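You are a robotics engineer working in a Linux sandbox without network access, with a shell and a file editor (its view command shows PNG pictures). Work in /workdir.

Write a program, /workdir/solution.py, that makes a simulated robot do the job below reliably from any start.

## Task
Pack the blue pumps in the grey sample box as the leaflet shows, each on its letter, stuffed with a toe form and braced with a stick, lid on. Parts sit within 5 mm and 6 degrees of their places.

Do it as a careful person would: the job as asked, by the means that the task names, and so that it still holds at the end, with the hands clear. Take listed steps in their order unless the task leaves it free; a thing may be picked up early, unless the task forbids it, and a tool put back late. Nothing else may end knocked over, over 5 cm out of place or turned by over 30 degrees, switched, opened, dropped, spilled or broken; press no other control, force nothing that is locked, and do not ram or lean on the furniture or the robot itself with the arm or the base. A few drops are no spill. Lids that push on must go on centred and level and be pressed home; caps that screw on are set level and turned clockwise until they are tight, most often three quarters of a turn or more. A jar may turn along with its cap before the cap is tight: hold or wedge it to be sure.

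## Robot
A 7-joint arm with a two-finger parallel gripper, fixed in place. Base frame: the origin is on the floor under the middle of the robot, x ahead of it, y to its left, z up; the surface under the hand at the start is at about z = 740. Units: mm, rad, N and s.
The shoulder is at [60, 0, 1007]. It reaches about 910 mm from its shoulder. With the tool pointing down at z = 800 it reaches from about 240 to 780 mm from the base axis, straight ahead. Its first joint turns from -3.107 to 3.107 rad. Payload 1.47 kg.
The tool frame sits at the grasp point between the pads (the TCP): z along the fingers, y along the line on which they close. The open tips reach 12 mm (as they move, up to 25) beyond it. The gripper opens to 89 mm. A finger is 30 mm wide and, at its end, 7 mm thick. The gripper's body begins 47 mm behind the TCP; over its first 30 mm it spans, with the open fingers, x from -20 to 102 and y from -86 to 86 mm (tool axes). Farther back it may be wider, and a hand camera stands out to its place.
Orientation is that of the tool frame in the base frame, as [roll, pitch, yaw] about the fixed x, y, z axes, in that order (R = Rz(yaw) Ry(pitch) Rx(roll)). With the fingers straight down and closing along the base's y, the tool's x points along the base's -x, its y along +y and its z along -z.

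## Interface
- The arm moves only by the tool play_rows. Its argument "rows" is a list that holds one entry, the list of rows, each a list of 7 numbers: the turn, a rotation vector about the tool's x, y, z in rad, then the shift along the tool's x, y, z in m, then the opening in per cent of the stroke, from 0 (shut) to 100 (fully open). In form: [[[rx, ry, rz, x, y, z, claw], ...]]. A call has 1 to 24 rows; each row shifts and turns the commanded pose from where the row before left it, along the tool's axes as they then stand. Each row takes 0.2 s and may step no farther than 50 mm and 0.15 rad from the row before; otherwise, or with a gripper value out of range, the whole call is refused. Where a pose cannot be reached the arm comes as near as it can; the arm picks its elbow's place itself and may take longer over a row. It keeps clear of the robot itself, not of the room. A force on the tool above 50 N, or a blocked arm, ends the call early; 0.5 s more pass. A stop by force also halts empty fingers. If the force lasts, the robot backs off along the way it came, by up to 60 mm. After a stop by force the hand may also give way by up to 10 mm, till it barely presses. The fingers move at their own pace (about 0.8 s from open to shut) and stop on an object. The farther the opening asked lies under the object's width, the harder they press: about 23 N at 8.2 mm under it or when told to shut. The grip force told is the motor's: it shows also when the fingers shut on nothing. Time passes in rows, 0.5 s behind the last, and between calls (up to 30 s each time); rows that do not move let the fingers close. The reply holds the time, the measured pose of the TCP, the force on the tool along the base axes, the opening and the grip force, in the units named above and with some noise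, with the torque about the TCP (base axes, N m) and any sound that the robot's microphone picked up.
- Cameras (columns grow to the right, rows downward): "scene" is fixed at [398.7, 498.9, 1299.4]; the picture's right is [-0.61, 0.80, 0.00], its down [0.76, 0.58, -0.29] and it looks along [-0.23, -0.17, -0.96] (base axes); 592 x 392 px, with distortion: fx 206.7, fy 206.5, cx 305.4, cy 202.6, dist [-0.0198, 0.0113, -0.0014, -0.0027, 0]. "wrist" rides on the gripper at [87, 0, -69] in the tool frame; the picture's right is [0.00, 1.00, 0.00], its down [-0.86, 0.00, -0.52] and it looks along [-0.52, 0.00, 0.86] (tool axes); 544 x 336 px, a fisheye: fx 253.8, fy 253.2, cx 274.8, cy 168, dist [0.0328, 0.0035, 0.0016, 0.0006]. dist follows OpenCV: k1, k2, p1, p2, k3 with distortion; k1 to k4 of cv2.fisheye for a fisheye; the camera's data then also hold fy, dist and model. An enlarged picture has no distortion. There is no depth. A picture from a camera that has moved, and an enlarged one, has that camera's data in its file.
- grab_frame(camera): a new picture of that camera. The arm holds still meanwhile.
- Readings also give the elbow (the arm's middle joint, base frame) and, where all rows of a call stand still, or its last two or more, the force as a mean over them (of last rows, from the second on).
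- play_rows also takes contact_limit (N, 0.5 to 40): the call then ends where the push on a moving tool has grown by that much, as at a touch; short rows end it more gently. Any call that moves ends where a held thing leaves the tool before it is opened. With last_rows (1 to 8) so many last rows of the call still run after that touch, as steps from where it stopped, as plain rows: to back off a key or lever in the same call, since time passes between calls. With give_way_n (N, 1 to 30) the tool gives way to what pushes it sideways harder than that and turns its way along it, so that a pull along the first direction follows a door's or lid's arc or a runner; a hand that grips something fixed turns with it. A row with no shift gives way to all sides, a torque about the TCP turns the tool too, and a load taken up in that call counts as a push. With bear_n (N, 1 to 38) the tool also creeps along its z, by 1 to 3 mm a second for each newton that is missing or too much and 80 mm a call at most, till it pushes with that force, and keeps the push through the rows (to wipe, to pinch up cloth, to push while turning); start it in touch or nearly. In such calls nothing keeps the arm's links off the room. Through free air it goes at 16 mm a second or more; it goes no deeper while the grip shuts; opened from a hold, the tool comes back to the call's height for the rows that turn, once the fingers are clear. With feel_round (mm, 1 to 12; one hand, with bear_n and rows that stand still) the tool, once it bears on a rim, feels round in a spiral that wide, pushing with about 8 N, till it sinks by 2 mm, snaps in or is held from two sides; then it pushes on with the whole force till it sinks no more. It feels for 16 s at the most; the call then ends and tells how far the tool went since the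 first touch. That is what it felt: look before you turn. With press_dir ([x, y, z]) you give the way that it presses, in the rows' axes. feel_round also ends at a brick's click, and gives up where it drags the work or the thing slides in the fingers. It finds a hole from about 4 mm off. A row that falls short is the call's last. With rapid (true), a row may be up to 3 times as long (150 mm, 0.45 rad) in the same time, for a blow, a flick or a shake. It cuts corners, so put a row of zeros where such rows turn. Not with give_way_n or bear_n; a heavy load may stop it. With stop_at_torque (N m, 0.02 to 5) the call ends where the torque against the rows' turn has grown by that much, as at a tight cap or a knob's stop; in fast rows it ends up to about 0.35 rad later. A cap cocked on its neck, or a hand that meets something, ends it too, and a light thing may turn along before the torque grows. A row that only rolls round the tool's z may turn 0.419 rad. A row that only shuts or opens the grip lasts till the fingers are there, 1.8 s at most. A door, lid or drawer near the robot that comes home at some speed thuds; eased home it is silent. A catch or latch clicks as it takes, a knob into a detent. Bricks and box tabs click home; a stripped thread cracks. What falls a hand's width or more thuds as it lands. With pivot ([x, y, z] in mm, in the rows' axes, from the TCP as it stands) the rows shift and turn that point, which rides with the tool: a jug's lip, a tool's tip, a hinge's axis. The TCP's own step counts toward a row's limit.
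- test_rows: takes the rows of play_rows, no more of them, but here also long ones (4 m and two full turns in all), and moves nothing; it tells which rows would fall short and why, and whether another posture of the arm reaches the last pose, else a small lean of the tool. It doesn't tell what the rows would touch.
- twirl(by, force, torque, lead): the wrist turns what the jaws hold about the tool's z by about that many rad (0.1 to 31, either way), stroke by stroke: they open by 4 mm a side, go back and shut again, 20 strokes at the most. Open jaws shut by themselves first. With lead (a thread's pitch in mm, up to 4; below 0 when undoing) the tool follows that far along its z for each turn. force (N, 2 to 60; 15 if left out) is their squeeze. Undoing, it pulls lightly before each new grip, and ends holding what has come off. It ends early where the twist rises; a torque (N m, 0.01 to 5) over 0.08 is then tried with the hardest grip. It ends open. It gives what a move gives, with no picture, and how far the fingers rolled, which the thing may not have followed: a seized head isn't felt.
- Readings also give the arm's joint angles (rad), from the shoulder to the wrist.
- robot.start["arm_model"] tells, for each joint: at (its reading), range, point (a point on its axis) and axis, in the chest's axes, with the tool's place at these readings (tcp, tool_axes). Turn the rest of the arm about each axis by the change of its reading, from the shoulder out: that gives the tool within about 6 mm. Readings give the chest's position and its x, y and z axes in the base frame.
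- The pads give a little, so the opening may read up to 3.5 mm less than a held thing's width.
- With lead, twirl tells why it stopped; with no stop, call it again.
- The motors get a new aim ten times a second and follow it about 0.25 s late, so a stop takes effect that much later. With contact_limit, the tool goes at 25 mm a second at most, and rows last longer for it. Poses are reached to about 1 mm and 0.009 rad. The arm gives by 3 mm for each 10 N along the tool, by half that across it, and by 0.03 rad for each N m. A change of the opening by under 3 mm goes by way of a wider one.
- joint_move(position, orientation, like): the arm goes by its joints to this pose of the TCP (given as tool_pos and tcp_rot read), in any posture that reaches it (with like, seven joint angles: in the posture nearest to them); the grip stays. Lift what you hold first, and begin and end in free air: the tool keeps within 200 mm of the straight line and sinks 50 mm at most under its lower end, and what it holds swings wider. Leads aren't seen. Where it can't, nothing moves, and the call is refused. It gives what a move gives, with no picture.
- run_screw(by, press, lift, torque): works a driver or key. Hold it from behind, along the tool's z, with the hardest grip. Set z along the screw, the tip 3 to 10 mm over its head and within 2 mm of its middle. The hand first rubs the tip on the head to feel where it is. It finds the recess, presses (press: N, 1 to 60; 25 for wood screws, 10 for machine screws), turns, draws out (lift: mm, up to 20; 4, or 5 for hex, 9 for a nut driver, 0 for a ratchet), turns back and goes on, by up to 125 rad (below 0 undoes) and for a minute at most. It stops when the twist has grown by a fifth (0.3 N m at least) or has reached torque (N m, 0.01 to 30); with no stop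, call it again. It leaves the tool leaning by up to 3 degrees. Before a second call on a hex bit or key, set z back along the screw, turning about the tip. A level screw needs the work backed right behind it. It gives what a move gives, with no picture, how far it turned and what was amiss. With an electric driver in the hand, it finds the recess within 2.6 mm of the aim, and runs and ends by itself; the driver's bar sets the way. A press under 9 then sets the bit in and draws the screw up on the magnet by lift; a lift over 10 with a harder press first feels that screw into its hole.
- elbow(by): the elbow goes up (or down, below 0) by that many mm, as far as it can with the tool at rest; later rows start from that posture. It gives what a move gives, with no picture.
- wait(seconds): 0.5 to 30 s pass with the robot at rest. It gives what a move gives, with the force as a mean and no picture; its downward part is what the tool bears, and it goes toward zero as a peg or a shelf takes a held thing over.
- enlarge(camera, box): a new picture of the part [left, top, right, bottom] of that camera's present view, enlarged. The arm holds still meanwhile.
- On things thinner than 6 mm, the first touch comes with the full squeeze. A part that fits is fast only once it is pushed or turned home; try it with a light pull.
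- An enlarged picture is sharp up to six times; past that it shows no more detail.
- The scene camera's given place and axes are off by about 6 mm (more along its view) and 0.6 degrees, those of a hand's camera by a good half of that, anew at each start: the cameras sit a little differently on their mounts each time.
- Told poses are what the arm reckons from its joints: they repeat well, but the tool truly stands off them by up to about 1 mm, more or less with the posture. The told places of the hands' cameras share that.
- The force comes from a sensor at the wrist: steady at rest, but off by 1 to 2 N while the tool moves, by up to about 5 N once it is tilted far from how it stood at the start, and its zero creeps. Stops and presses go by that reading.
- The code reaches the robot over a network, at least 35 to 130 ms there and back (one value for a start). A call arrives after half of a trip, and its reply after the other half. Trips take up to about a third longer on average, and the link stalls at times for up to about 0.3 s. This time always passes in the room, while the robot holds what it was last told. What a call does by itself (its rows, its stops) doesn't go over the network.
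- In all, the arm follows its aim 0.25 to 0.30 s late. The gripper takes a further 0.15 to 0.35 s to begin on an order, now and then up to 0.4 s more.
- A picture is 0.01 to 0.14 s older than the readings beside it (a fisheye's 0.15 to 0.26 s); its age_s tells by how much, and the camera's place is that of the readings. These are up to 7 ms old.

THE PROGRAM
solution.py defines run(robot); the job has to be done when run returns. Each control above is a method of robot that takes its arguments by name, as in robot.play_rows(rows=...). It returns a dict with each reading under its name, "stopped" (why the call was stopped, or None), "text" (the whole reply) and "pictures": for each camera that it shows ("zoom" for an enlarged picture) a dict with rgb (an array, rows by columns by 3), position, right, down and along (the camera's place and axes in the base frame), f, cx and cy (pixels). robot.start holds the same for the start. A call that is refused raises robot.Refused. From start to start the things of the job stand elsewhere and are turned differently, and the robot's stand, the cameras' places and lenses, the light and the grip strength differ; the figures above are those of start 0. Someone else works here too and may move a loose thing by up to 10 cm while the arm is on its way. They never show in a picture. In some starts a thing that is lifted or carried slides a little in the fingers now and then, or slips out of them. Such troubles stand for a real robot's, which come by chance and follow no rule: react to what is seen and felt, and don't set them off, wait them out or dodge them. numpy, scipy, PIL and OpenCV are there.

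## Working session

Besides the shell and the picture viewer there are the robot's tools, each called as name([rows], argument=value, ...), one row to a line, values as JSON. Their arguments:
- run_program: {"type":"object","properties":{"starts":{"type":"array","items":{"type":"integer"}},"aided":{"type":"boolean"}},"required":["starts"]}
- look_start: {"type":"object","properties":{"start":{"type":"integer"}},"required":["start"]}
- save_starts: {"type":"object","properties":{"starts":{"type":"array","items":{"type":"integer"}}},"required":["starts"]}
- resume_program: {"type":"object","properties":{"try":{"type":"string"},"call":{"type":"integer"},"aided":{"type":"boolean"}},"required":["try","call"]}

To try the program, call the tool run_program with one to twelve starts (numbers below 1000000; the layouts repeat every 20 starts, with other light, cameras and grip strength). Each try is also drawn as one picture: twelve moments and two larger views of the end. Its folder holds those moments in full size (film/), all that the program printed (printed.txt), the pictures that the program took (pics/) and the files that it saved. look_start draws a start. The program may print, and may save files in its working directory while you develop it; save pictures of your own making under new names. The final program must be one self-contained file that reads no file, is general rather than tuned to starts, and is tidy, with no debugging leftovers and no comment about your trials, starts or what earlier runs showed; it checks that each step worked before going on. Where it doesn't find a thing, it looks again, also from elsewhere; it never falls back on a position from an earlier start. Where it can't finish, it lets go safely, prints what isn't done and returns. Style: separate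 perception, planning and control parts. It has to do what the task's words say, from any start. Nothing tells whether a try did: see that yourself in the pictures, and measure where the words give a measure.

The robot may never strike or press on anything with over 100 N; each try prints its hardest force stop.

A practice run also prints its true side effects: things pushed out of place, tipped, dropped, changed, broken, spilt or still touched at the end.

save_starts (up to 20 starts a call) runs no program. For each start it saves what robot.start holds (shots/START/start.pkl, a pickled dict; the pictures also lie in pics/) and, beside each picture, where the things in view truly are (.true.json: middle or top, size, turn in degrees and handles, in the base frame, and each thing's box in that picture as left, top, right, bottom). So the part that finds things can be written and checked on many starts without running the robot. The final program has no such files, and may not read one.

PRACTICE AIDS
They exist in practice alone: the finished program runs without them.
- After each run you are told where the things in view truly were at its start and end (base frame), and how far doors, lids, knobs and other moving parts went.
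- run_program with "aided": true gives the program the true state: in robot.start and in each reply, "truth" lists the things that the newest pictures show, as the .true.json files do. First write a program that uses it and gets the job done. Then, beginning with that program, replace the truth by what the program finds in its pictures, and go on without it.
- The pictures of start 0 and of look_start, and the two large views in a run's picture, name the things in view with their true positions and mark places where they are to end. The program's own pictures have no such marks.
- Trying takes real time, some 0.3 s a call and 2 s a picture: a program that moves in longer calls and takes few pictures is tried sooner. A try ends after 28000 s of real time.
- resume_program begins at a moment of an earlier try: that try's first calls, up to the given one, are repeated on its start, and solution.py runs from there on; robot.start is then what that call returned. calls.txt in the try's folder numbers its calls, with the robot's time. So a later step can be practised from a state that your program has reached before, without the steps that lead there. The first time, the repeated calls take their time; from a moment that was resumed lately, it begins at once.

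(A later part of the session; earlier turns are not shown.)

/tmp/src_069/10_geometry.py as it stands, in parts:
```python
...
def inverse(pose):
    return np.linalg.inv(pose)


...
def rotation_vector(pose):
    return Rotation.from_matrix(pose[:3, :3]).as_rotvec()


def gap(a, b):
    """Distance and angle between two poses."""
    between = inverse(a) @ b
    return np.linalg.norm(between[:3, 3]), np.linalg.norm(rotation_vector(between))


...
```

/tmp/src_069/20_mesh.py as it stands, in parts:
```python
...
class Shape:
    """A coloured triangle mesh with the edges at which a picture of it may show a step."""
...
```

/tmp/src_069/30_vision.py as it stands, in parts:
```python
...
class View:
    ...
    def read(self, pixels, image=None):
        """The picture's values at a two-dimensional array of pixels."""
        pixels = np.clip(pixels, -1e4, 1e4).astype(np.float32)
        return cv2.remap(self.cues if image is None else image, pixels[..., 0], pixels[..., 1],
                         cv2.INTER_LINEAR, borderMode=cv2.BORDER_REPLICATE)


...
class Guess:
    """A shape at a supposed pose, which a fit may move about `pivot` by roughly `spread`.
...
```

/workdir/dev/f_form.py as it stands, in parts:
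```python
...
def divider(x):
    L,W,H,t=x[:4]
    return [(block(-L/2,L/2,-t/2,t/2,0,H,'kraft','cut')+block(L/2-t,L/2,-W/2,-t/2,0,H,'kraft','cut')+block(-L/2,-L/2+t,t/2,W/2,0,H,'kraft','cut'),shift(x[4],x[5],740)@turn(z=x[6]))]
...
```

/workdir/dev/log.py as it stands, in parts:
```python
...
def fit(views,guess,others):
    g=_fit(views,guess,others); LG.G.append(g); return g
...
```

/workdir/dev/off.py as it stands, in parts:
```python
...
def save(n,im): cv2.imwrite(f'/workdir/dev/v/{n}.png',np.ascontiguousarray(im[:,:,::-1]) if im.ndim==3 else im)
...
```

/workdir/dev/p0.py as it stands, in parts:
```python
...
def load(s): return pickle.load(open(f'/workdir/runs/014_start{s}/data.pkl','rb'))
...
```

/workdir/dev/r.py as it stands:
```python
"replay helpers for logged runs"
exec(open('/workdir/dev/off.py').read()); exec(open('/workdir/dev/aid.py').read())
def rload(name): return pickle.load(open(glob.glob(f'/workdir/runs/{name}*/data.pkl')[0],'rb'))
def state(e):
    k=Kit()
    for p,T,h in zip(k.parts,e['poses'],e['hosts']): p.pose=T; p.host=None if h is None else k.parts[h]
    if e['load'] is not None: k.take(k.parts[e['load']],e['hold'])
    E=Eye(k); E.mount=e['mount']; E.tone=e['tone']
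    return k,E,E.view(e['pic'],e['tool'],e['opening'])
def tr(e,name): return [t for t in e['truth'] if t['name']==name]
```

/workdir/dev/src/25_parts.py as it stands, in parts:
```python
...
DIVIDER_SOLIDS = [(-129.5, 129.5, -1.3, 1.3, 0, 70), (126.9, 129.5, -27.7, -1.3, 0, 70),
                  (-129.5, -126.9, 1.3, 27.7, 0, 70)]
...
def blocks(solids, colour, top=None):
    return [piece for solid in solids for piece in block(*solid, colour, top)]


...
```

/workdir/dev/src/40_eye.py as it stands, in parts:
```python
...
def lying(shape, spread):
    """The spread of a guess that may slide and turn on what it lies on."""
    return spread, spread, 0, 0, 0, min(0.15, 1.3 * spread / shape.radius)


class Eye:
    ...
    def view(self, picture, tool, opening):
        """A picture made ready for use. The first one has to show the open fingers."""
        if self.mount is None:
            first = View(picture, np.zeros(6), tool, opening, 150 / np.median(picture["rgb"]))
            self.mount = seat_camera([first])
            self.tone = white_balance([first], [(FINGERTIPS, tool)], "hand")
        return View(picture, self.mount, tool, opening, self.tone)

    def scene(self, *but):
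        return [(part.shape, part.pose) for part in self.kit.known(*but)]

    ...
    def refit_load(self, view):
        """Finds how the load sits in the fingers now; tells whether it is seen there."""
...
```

```bash
cd /workdir; cat dev/src/20_mesh.py; sed -n 1,330p dev/src/30_vision.py
```

```text
# ======================================================================================
# Models of the parts and of the hand
# ======================================================================================

COLOURS = {
    "table": (202, 187, 151), "charcoal": (76, 75, 67), "slate": (121, 123, 115), "rim": (121, 123, 115),
    "lining": (157, 154, 138), "floor": (192, 188, 168), "print": (178, 184, 191),
    "kraft": (117, 93, 58), "cut": (205, 160, 100), "blue": (50, 68, 120),
    "black": (62, 60, 56), "white": (245, 243, 226), "pulp": (255, 244, 213), "shade": (140, 135, 117),
    "cane": (218, 198, 139), "wood": (176, 143, 95), "red": (190, 60, 50),
    "band": (120, 180, 222), "hand": (49, 47, 41), "ground": (90, 91, 81),
    "steel": (138, 153, 158), "green": (131, 154, 121), "paper": (218, 209, 183),
}
COLOUR_INDEX = {name: index for index, name in enumerate(COLOURS)}
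PALETTE = np.array(list(COLOURS.values()), np.float32)


def sheet(grid, colours, closed=False):
    """Triangles between the rows of a grid of points; one colour, or one for each strip."""
    grid = np.asarray(grid, float)
    if closed:
        grid = np.concatenate([grid, grid[:, :1]], axis=1)
    if isinstance(colours, str):
        colours = [colours] * (len(grid) - 1)
    pieces = []
    for low, high, colour in zip(grid, grid[1:], colours):
        pieces.append((np.stack([low[:-1], low[1:], high[1:]], axis=1), colour))
        pieces.append((np.stack([low[:-1], high[1:], high[:-1]], axis=1), colour))
    return pieces


def fan(ring, colour):
    """Triangles that fill a convex ring of points."""
    ring = np.asarray(ring, float)
    return [(np.stack([np.broadcast_to(ring[0], ring[2:].shape), ring[1:-1], ring[2:]], 1), colour)]


def rectangle(x0, x1, y0, y1, z):
    return np.array([(x0, y0, z), (x1, y0, z), (x1, y1, z), (x0, y1, z)], float)


def centred(length, width, z, x=0.0, y=0.0):
    return rectangle(x - length / 2, x + length / 2, y - width / 2, y + width / 2, z)


def tube(rings, colour, end_colour=None):
    """A closed solid through a series of convex rings."""
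    return (sheet(rings, colour, closed=True) + fan(rings[0], colour)
            + fan(rings[-1], end_colour or colour))


def block(x0, x1, y0, y1, z0, z1, colour, top=None):
    return tube([rectangle(x0, x1, y0, y1, z0), rectangle(x0, x1, y0, y1, z1)], colour, top)


def moved(pieces, pose):
    return [(carry(pose, triangles), colour) for triangles, colour in pieces]


class Shape:
    """A coloured triangle mesh with the edges at which a picture of it may show a step."""

    def __init__(self, pieces):
        triangles = np.concatenate([piece for piece, _ in pieces])
        colours = np.concatenate([[COLOUR_INDEX[c]] * len(piece) for piece, c in pieces])
        normals = np.cross(triangles[:, 1] - triangles[:, 0], triangles[:, 2] - triangles[:, 0])
        kept = np.linalg.norm(normals, axis=1) > 1e-6
        self.pieces, self.triangles, self.colours = pieces, triangles[kept], colours[kept]
        self.corners = self.triangles.reshape(-1, 3)
        _, label = np.unique(self.corners.round(3) + 0.0, axis=0, return_inverse=True)
        label = label.ravel()
        sides = {}
        for face, k in itertools.product(range(len(self.triangles)), range(3)):
            a, b, c = (3 * face + (k + i) % 3 for i in range(3))
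            sides.setdefault(frozenset((label[a], label[b])), []).append((a, b, c, face))
        # For each edge: its ends, then the far corner of the face on either side.
        self.edges = np.array([(*uses[0][:3], uses[-1][2]) for uses in sides.values()])
        faces = np.array([(uses[0][3], uses[-1][3]) for uses in sides.values()])
        normals = unit(normals[kept])
        creased = np.abs(np.sum(normals[faces[:, 0]] * normals[faces[:, 1]], axis=1)) < 0.6
        self.marked = creased | (self.colours[faces[:, 0]] != self.colours[faces[:, 1]])
        self.low, self.high = self.corners.min(axis=0), self.corners.max(axis=0)
        self.middle = (self.low + self.high) / 2
        self.radius = np.linalg.norm(self.corners - self.middle, axis=1).max()


# ======================================================================================
# Perception: cameras and model fitting
# ======================================================================================

# Brightness and two colour differences; the colour differences count more, since shade
# changes them less.
OPPONENT = np.array([[1 / 3, 1 / 3, 1 / 3], [1.6, -1.6, 0.0], [-0.8, -0.8, 1.6]], np.float32)
MOUNT_SPREAD = np.array([4.0, 4.0, 6.0, 0.007, 0.007, 0.007])
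FINGERTIPS = Shape(fingertip_pieces())
LONG_STICK = Shape(stick_pieces(STICK_LENGTH + 180))


def tint(rgb):
    """Logarithms of the brightness and of two colour ratios; shade changes only the first."""
    logs = np.log(np.asarray(rgb, np.float32) + 15)
    return logs @ np.array([[1 / 3, 1, -0.5], [1 / 3, -1, -0.5], [1 / 3, 0, 1]], np.float32)


TINTS = tint(PALETTE)
TINT_SPREADS = np.hypot((0.25, 0.022, 0.034), 0.3 * (TINTS - tint(COLOURS["floor"])) * (0.6, 1, 1))


def likeness(tints, colours):
    """From 0 to 1, how well tints agree with colours of the palette."""
    misfit = np.sum(((tints - TINTS[colours]) / TINT_SPREADS[colours]) ** 2, axis=-1)
    return (1 / (1 + (misfit / 4) ** 2)).astype(np.float32)


class View:
    """One picture with its camera."""

    def __init__(self, picture, mount=np.zeros(6), tool=np.eye(4), opening=FULL_OPENING, tone=1.0):
        self.rgb, self.tool = np.asarray(picture["rgb"]), tool
        self.told = shift(*picture["position"])
        axes = np.array([picture["right"], picture["down"], picture["along"]], float).T
        self.told[:3, :3] = Rotation.from_matrix(axes).as_matrix()
        self.focal = np.array([picture["f"], picture.get("fy", picture["f"])], float)
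        self.centre = np.array([picture["cx"], picture["cy"]], float) - 0.5
        self.fisheye = picture["dist"] if picture.get("model") == "fisheye" else None
        self.size = np.array(self.rgb.shape[1::-1])
        self.hand = [(Shape(blocks(hand_bounds(opening)[:-3], "hand")), tool)]
        self.remount(mount)
        self.retone(tone)

    def retone(self, tone):
        toned = (self.rgb * tone).astype(np.float32)
        self.cues = cv2.GaussianBlur(toned, (0, 0), 0.7) @ OPPONENT.T
        self.tints = tint(cv2.GaussianBlur(toned, (0, 0), 1.0))

    def remount(self, mount):
        self.pose = self.told @ motion(mount)
        self.origin = self.pose[:3, 3]

    def _bend(self, angle):
        square = angle * angle
        k1, k2, k3, k4 = self.fisheye
        return 1 + square * (k1 + square * (k2 + square * (k3 + square * k4)))

    def pixels_of(self, local):
        """Pixels of points that are given in the camera's own axes."""
        if self.fisheye is None:
            flat = local[..., :2] / np.maximum(local[..., 2:], 1e-3)
        else:
            radius = np.linalg.norm(local[..., :2], axis=-1, keepdims=True) + 1e-9
            angle = np.arctan2(radius, local[..., 2:])
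            flat = local[..., :2] / radius * angle * self._bend(angle)
        return flat * self.focal + self.centre

    def project(self, points):
        return self.pixels_of((np.asarray(points, float) - self.origin) @ self.pose[:3, :3])

    def rays(self, pixels):
        flat = (np.asarray(pixels, float) - self.centre) / self.focal
        if self.fisheye is None:
            local = np.concatenate([flat, np.ones_like(flat[..., :1])], axis=-1)
        else:
            bent = np.linalg.norm(flat, axis=-1, keepdims=True) + 1e-9
            angle = bent
            for _ in range(8):
                angle = bent / self._bend(angle)
            local = np.concatenate([flat / bent * np.sin(angle), np.cos(angle)], axis=-1)
        return unit(local) @ self.pose[:3, :3].T

    def shows(self, pixels, margin=3):
        inside = np.all((pixels > margin) & (pixels < self.size - 1 - margin), axis=-1)
        if self.fisheye is not None:
            inside &= np.linalg.norm(pixels - self.centre, axis=-1) < 0.49 * self.size[0]
        return inside

    def lattice(self, step):
        """Evenly spaced pixels, in rows and columns."""
        return np.stack(np.meshgrid(*(np.arange(step / 2, n, step) for n in self.size)), axis=-1)

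    def read(self, pixels, image=None):
        """The picture's values at a two-dimensional array of pixels."""
        pixels = np.clip(pixels, -1e4, 1e4).astype(np.float32)
        return cv2.remap(self.cues if image is None else image, pixels[..., 0], pixels[..., 1],
                         cv2.INTER_LINEAR, borderMode=cv2.BORDER_REPLICATE)


def cast(origin, rays, scene):
    """Depth, colour and number of the first of the scene's (shape, pose) that each ray meets."""
    depth = np.full(len(rays), np.inf)
    colour = np.full(len(rays), COLOUR_INDEX["table"])
    owner = np.full(len(rays), -1)
    for number, (shape, pose) in enumerate(scene):
        eye = (origin - pose[:3, 3]) @ pose[:3, :3]
        local = rays @ pose[:3, :3]
        reach = shape.middle - eye
        near = np.flatnonzero(reach @ reach - np.maximum(local @ reach, 0) ** 2 < shape.radius ** 2)
        if not len(near):
            continue
        a, b, c = (shape.triangles - eye).transpose(1, 0, 2)
        volume = np.sum(a * np.cross(b, c), axis=1)
        walls = [np.cross(p, q).T * np.sign(volume) for p, q in ((a, b), (b, c), (c, a))]
        for part in np.array_split(near, 1 + len(near) * len(volume) // 400000):
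            u, v, w = (local[part] @ wall for wall in walls)
            with np.errstate(divide="ignore", invalid="ignore"):
                hits = np.where((u >= 0) & (v >= 0) & (w > 0), np.abs(volume) / (u + v + w), np.inf)
            first = hits.argmin(axis=1)
            found = hits[np.arange(len(part)), first]
            closer = found < depth[part]
            part = part[closer]
            depth[part], colour[part], owner[part] = found[closer], shape.colours[first[closer]], number
    return depth, colour, owner


class Outline:
    """Points on the edges of a shape that one view should show, and the steps found near them."""

    def __init__(self, view, shape, pose, others, reach, count=260):
        self.view = view
        a, b, left, right = shape.corners[shape.edges.T]
        eye = carry(inverse(pose), view.origin)
        across = np.cross(a - eye, b - eye)
        folds = np.sum(across * (left - eye), axis=1) * np.sum(across * (right - eye), axis=1) > 0
        facing = unit(np.cross(b - a, left - a))
        hollow = np.sum(facing * unit(right - a), axis=1) * np.sign(np.sum(facing * (eye - a), axis=1))
        edges = np.flatnonzero(folds | (shape.marked & (hollow < 0.02)))
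        lengths = np.linalg.norm(np.cross(unit(a - eye), unit(b - eye)), axis=1)[edges]
        ends = np.cumsum(lengths)
        spacing = max(ends[-1] / (2.5 * count), 3 / view.focal[0])
        stations = np.arange(spacing / 2, ends[-1], spacing)
        slot = np.searchsorted(ends, stations)
        self.edges, self.shares = edges[slot], ((ends[slot] - stations) / lengths[slot])[:, None]
        along = (b - a)[self.edges]
        self.points = a[self.edges] + along * self.shares
        world = carry(pose, self.points)
        self.pixels = view.project(world)
        tangents = unit(view.project(carry(pose, self.points + 0.2 * unit(along))) - self.pixels)
        self.normals = tangents @ np.array([[0.0, 1.0], [-1.0, 0.0]])
        self.depths = np.linalg.norm(world - view.origin, axis=1)
        self._keep(view.shows(self.pixels))
        self.scene = [(shape, pose), *others]
        self._keep(cast(view.origin, view.rays(self.pixels), self.scene)[0] > self.depths - 1.0)
        self._predict_steps()
        self._measure_steps(reach)

    def _keep(self, chosen):
        for name in ("edges", "shares", "points", "pixels", "normals", "depths"):
            setattr(self, name, getattr(self, name)[chosen])

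    def _predict_steps(self):
        """Drops points next to something in front, and notes the colours to either side."""
        view = self.view
        sides = self.pixels + np.array([-3.5, -1.0, 1.0, 3.5])[:, None, None] * self.normals
        depth, colour, owner = (values.reshape(4, -1) for values in
                                cast(view.origin, view.rays(sides.reshape(-1, 2)), self.scene))
        clear = ~np.any((owner > 0) & (depth < self.depths - 4), axis=0)
        clear &= np.any(owner[1:3] == 0, axis=0)
        self._keep(clear)
        self.steps = (PALETTE[colour[2]] - PALETTE[colour[1]])[clear] @ OPPONENT.T
        self.plain = np.linalg.norm(self.steps, axis=1) < 18

    def _measure_steps(self, reach):
        """For each point, how well the picture shows its step at each offset across the edge."""
        self.scales = self.view.focal[0] / self.depths
        self.strength = np.zeros((0, 3))
        self.offsets = np.arange(-1.0, 2.0)
        if not len(self.points):
            return
        half = int(np.clip(reach * np.median(self.scales), 3, 90))
        self.offsets = np.arange(-half, half + 1.0)
        line = self.pixels[:, None] + np.arange(-half - 1, half + 2)[:, None] * self.normals[:, None]
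        tangents = self.normals[:, None, ::-1] * (1, -1)
        profile = sum(self.view.read(line + k * tangents) for k in (-1.5, 0, 1.5)) / 3
        slope = profile[:, 2:] - profile[:, :-2]
        expected = np.linalg.norm(self.steps, axis=1, keepdims=True)
        signed = np.einsum("nkc,nc->nk", slope, unit(self.steps))
        signed *= np.clip(signed / (np.linalg.norm(slope, axis=2) + 1e-6) / 0.6, 0, 1)
        response = np.where(self.plain[:, None], np.linalg.norm(slope, axis=2), signed.clip(0))
        response *= self.view.shows(line[:, 1:-1], 1)
        self.strength = response ** 2 / (response ** 2 + (6 + 0.07 * expected) ** 2)
        self.response = response
        self.weights = np.where(self.plain, 0.4, 1.0)

    def match(self, width):
        """Each point's offset in pixels to its best step within about this width, and its worth."""
        if not len(self.points):
            return np.zeros(0), np.zeros(0)
        low, mid, high = self.response[:, :-2], self.response[:, 1:-1], self.response[:, 2:]
        spread = np.maximum(width * self.scales, 1.2)[:, None]
        worth = self.strength[:, 1:-1] * ((mid >= low) & (mid > high))
        best = np.argmax(worth * np.exp(-0.5 * (self.offsets[1:-1] / spread) ** 2), axis=1)
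        low, mid, high, worth = (v[np.arange(len(best)), best] for v in (low, mid, high, worth))
        fine = np.clip(0.5 * (low - high) / np.minimum(low - 2 * mid + high, -1e-6), -0.5, 0.5)
        return self.offsets[1:-1][best] + fine, worth * (worth > 0.2)

    def colouring(self):
        """How well the shape's visible faces have their colours, pixel by pixel."""
        low, high = self.pixels.min(axis=0), self.pixels.max(axis=0)
        pixels = np.random.default_rng(0).uniform(low, high, (400, 2))
        pixels = pixels[self.view.shows(pixels)]
        _, colours, owners = cast(self.view.origin, self.view.rays(pixels), self.scene)
        return likeness(self.view.read(pixels[None], self.view.tints)[0], colours)[owners == 0]

    def hits(self):
        """From 0 to 1, how well each point lies on an edge."""
        offset, worth = self.match(1.0)
        return worth * np.exp(-0.5 * (offset / np.maximum(1.1 * self.scales, 1.0)) ** 2)

    def slide(self, pose, mount=np.eye(4)):
        """How far, in pixels across their edges, the points lie from where they were laid out."""
        local = carry(inverse(self.view.pose @ mount) @ pose, self.points)
        return np.sum((self.view.pixels_of(local) - self.pixels) * self.normals, axis=1)


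class Guess:
    """A shape at a supposed pose, which a fit may move about `pivot` by roughly `spread`.

    The pose of a shape that rides with the tool is given in the tool's frame.  The colours of such
    a shape do not count, as it is in the hand's shade, nor do those of one that is said to be shaded.
    """

    def __init__(self, shape, pose, spread, pivot=None, rides=False, shaded=False):
        self.shape, self.start, self.spread = shape, pose, np.array(spread, float)
        self.rides, self.shaded = rides, rides or shaded
        self.pivot = shift(*pose[:3, 3]) if pivot is None else pivot
        self.step = np.zeros(6)
        self.seen = self.support = self.colour = 0.0

    def moved_by(self, step):
        return self.pivot @ motion(step * self.spread) @ inverse(self.pivot) @ self.start

    @property
    def pose(self):
        return self.moved_by(self.step)

    @property
    def merit(self):
        """The share of the outline that lies on edges, less if little shows or its colours are wrong."""
        return self.support * self.seen / (self.seen + 8) * (1 if self.shaded else min(1, self.colour / 0.25))

    def placed(self, view, nudge=0.0):
        pose = self.moved_by(self.step + nudge)
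        return view.tool @ pose if self.rides else pose

    def slopes(self, outline):
        """Pixels that each point of an outline slides for a unit step."""
        return np.stack([outline.slide(self.placed(outline.view, 0.01 * k)) for k in np.eye(6)], 1) / 0.01


def outlines(views, guesses, others, reach):
    """(guess's number, outline) for each guess in each view that shows some of it."""
    found = []
    for view in views:
        placed = [(guess.shape, guess.placed(view)) for guess in guesses]
        for k, guess in enumerate(guesses):
            around = placed[:k] + placed[k + 1:] + list(others) + view.hand
            if guess.shape is FINGERTIPS:
                around = []
            outline = Outline(view, *placed[k], around, reach)
            if len(outline.points) > 5:
                found.append((k, outline))
    return found


def best_step(seen, slopes, tries=1500):
    """The step, within about two units, that lays the outlines' points on their strongest edges."""
    random = np.random.default_rng(0)
    leaders = np.zeros((1, 6))
    for scatter, slack in ((1.0, 2.0), (0.35, 1.2), (0.12, 0.7)):
        steps = leaders[np.arange(tries) % len(leaders)] + scatter * random.normal(size=(tries, 6))
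        steps[:len(leaders)] = leaders
        gain = np.zeros(tries)
        for outline, slope in zip(seen, slopes):
            blur = max(slack * np.median(outline.scales), 0.8)
            kernel = np.exp(-0.5 * (np.arange(-12, 13) / blur) ** 2)
            padded = np.pad(outline.strength, ((0, 0), (13, 13)))
            soft = np.max([w * padded[:, k:k + len(outline.offsets) + 2] for k, w in enumerate(kernel)], axis=0)
            slots = np.clip(np.rint(steps @ slope.T) - outline.offsets[0] + 1, 0, soft.shape[1] - 1).astype(int)
            gain += soft[np.arange(len(soft)), slots] @ outline.weights
        gain *= 1 - 0.004 * np.sum(steps ** 2, axis=1)
        leaders = steps[np.argsort(-gain)[:12]]
    return leaders[0]


def settle(views, guesses, others, widths, mount=None):
    """Moves the guesses onto the edges near them; with `mount`, also refits the camera's seat."""
    for width in widths:
        seen = outlines(views, guesses, others, 2.5 * width)
        if not seen:
            break
        rows, offsets, worths, noises, reaches = [], [], [], [], []
        for k, outline in seen:
            row = np.zeros((len(outline.points), len(guesses) + 1, 6))
            row[:, k] = guesses[k].slopes(outline)
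            if mount is not None:
                row[:, -1] = mount_slopes(outline, guesses[k].placed(outline.view))
            offset, worth = outline.match(width)
            rows.append(row.reshape(len(row), -1))
            offsets.append(offset)
            worths.append(worth * outline.weights * min(1, 60 / len(row)))
            noises.append(np.hypot(0.4, 0.4 * outline.scales))
            reaches.append(np.maximum(0.7 * width * outline.scales, 0.9))
        rows, offsets, worths, noises, reaches = map(np.concatenate, (rows, offsets, worths, noises, reaches))
        so_far = np.concatenate([guess.step for guess in guesses]
                                + [np.zeros(6) if mount is None else mount / MOUNT_SPREAD])
        step = np.zeros(len(so_far))
        for _ in range(8):
            weights = worths / (noises * (1 + ((offsets - rows @ step) / reaches) ** 2)) ** 2
            step = np.linalg.solve(rows.T @ (rows * weights[:, None]) + np.eye(len(step)),
                                   rows.T @ (weights * offsets) - so_far)
        for guess, change in zip(guesses, step.reshape(-1, 6)):
            guess.step = guess.step + change
        if mount is not None:
            mount = mount + step[-6:] * MOUNT_SPREAD
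            for view in views:
                view.remount(mount)
    rate(views, guesses, others)
```

```bash
cd /workdir; export OMP_NUM_THREADS=1 OPENBLAS_NUM_THREADS=1; cat dev/off.py | head -40; python3 - <<'E'
import pickle,numpy as np
from PIL import Image
D=pickle.load(open('runs/071_start217/data.pkl','rb'))
ims=[D[i]['pic']['rgb'] for i in (13,19,20,21,24,26)]
Image.fromarray(np.vstack([np.hstack(ims[:3]),np.hstack(ims[3:])])).save('/tmp/a.png')
E
```

```text
"offline helpers on top of src"
import sys,glob,json,pickle,os
for f in sorted(glob.glob('/workdir/dev/src/*.py')): exec(compile(open(f).read(),f,'exec'))
def save(n,im): cv2.imwrite(f'/workdir/dev/v/{n}.png',np.ascontiguousarray(im[:,:,::-1]) if im.ndim==3 else im)
def pic(path):
    c=json.load(open(path[:-4]+'.json')); c['rgb']=cv2.imread(path)[:,:,::-1].copy(); return c
def calviews(n='005'):
    C=pickle.load(open(f'/workdir/dev/cal_{n}.pkl','rb')); V={}
    for k,c in C.items():
        d=dict(c); d.update(position=c['p'],right=c['R'][0],down=c['R'][1],along=c['R'][2],cx=c['cx']+.5,cy=c['cy']+.5); V[k]=View(d)
    return V
def draw(view,items,others=(),sc=1,width=1.5,crop=False):
    im=cv2.resize(view.rgb,None,fx=sc,fy=sc,interpolation=cv2.INTER_CUBIC); P=[]
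    for i,(s,p) in enumerate(items):
        o=Outline(view,s,p,[x for j,x in enumerate(items) if j!=i]+list(others),4); off,w=o.match(width)
        for q,a,b,pl,k in zip(o.pixels,off,w,o.plain,o.scales):
            col=(0,255,0) if b>0 and abs(a)<max(1.2,k*.8) else ((255,160,0) if pl else (255,0,0))
            u,v=((q+.5)*sc).astype(int); im[v:v+1+(sc>1),u:u+1+(sc>1)]=col
        P.append(o.pixels)
    if crop:
        P=np.vstack(P)*sc
        if len(P):
            c=(P.min(0)+P.max(0))/2; h=int((P.max(0)-P.min(0)).max()/2+12); im=cv2.resize(cv2.getRectSubPix(im,(2*h,2*h),tuple(map(float,np.round(c)+.5))),(crop,crop),interpolation=cv2.INTER_AREA)
        else: im=cv2.resize(im,(crop,crop))
    return im
def grid(ims,cols):
    H=max(i.shape[0] for i in ims);W=max(i.shape[1] for i in ims)
    ims=[cv2.copyMakeBorder(i,0,H-i.shape[0],0,W-i.shape[1],0) for i in ims]
    while len(ims)%cols: ims.append(np.zeros_like(ims[0]))
    return np.vstack([np.hstack(ims[r:r+cols]) for r in range(0,len(ims),cols)])
def shapefit(build,x0,sig,views,others=(),widths=(4,3,2,1.5,1,1,.8),verbose=True,count=400):
    "build(x)->list of (pieces,pose)"
    x=np.array(x0,float); x0=x.copy(); sig=np.broadcast_to(np.array(sig,float),x.shape)
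    for wd in widths:
        items=[(Shape(p),T) for p,T in build(x)]
        O=[(i,Outline(v,s,T,[y for j,y in enumerate(items) if j!=i]+list(others),wd*2.5,count)) for v in views for i,(s,T) in enumerate(items)]
        O=[(i,o) for i,o in O if len(o.points)]
        M=[o.match(wd) for _,o in O]
        off=np.concatenate([m[0]/o.scales for m,(_,o) in zip(M,O)]); w=np.concatenate([m[1]*o.weights for m,(_,o) in zip(M,O)])
        def sl(x):
```

View /tmp/a.png

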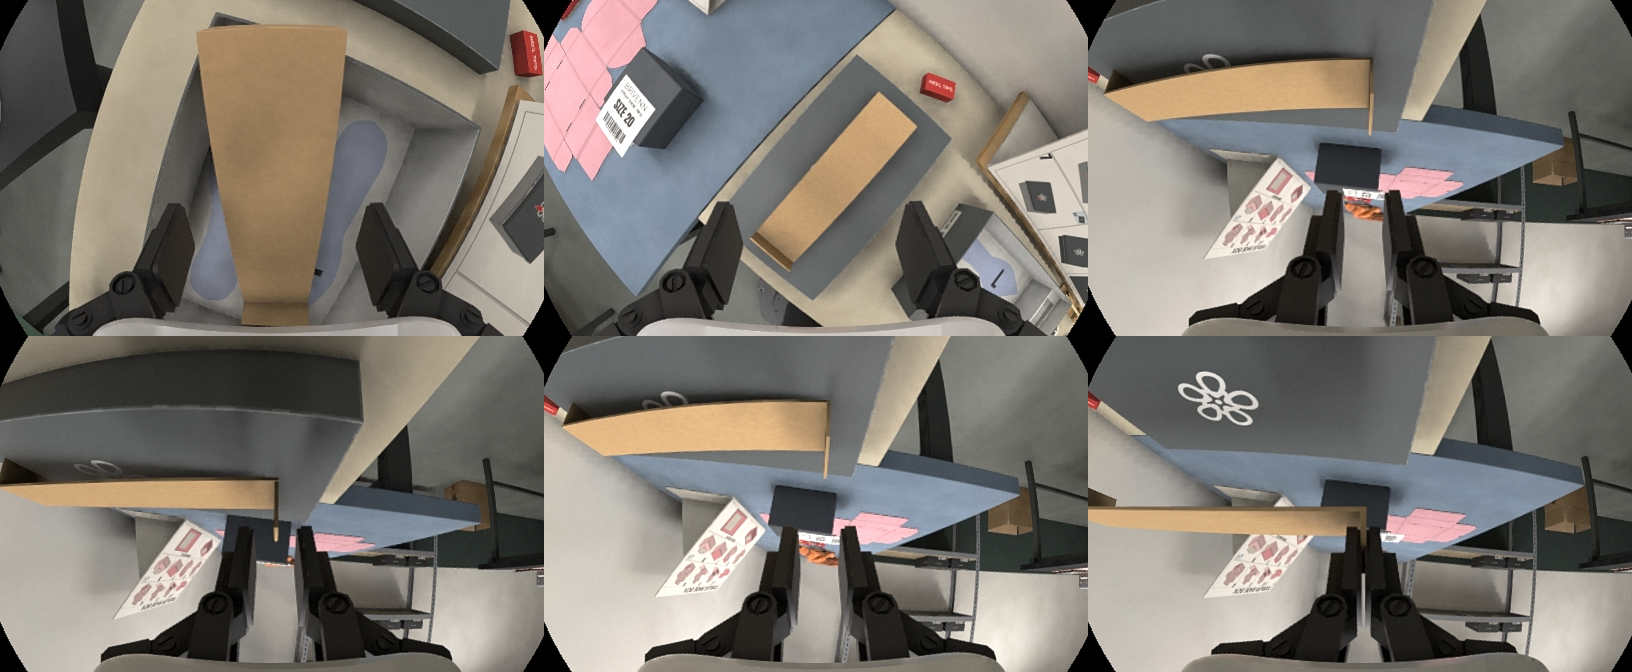

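```bash
cd /workdir; export OMP_NUM_THREADS=1 OPENBLAS_NUM_THREADS=1; cat > /tmp/t.py <<'E'
exec(open('/workdir/dev/r.py').read())
np.set_printoptions(precision=1,suppress=True)
D=rload('071_start217')
LIT=Shape(blocks(DIVIDER_SOLIDS[:1],'cut')+blocks(DIVIDER_SOLIDS[1:],'kraft','cut'))
for i in (12,13,14,19,20,21,24,29,30,33):
    k,E,v=state(D[i+1] if i in(12,19) else D[i]); v=E.view(D[i]['pic'],D[i]['tool'],D[i]['opening']); p=k.divider; out=[]
    for s in (p.shape,LIT):
        for sp in (lying(s,3),(3,3,2,.03,.02,.03)):
            g=fit([v],Guess(s,p.pose,sp),E.scene(p)); out.append(f'm{g.merit:.2f} c{g.colour:.2f} d{gap(g.pose,p.pose)[0]:.1f}')
    print(i,out)
for i in (15,16,26,35,36):
    out=[]
    for s in (None,LIT):
        k,E,v=state(D[i]); 
        if s: k.divider.shape=s
        h=k.hold; r=E.refit_load(v); out.append((r,k.hold[:3,3]-h[:3,3],np.degrees(rotation_vector(k.hold@inverse(h)))))
    print(i,out)
print([ (t['centre'],t.get('tilt')) for i in (24,25,26) for t in tr(D[i],'box divider')])
E
python3 /tmp/t.py
```

```text
12 ['m0.50 c0.42 d0.1', 'm0.50 c0.43 d0.2', 'm0.58 c0.88 d0.7', 'm0.60 c0.88 d2.5']
13 ['m0.44 c0.49 d0.6', 'm0.51 c0.49 d2.6', 'm0.64 c0.95 d0.8', 'm0.75 c0.93 d3.4']
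14 ['m0.41 c0.39 d1.4', 'm0.60 c0.38 d3.6', 'm0.56 c0.91 d0.7', 'm0.88 c0.91 d3.4']
19 ['m0.77 c0.25 d0.2', 'm0.79 c0.25 d0.3', 'm0.89 c0.80 d0.7', 'm0.92 c0.80 d1.4']
20 ['m0.45 c0.24 d0.9', 'm0.54 c0.24 d1.1', 'm0.57 c0.71 d0.9', 'm0.78 c0.73 d3.4']
21 ['m0.30 c0.26 d3.8', 'm0.38 c0.28 d2.5', 'm0.42 c0.66 d4.0', 'm0.68 c0.69 d4.5']
24 ['m0.36 c0.19 d3.9', 'm0.42 c0.19 d2.8', 'm0.58 c0.59 d4.1', 'm0.79 c0.62 d3.7']
29 ['m0.33 c0.21 d1.5', 'm0.46 c0.21 d2.8', 'm0.49 c0.66 d1.5', 'm0.75 c0.68 d3.2']
30 ['m0.33 c0.24 d4.0', 'm0.38 c0.27 d1.7', 'm0.44 c0.62 d4.7', 'm0.73 c0.68 d2.6']
33 ['m0.37 c0.22 d0.3', 'm0.49 c0.23 d1.6', 'm0.51 c0.68 d3.2', 'm0.74 c0.70 d3.3']
15 [(np.True_, array([-0.8,  0.6, -3.4]), array([-0.5,  3.6, -0.6])), (np.True_, array([-0.8,  0.6, -3.3]), array([-0.5,  3.6, -0.6]))]
16 [(np.True_, array([0.1, 0.2, 0.1]), array([-0.2, -0. ,  0.1])), (np.True_, array([0.1, 0.2, 0. ]), array([-0.2, -0.1,  0.1]))]
26 [(np.True_, array([14.8,  1.2,  7.2]), array([-0.6, 13.4, -0.7])), (np.True_, array([-0.7, -1.2, -2.6]), array([ 0.8, -2.2,  0.7]))]
35 [(np.True_, array([ 1.3, -0.1,  1.3]), array([0.2, 0.7, 0.1])), (np.True_, array([ 1.3, -0.2,  1.2]), array([0.2, 0.5, 0.3]))]
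36 [(np.True_, array([-0.2,  0.1,  0.6]), array([ 0. , -0.4,  0.1])), (np.True_, array([-0.2,  0.1,  0.5]), array([-0. , -0.3,  0.1]))]
[([102.0, 597.0, 787.0], 90), ([102.0, 597.0, 787.0], 90), ([105.0, 591.0, 875.0], 90)]
```

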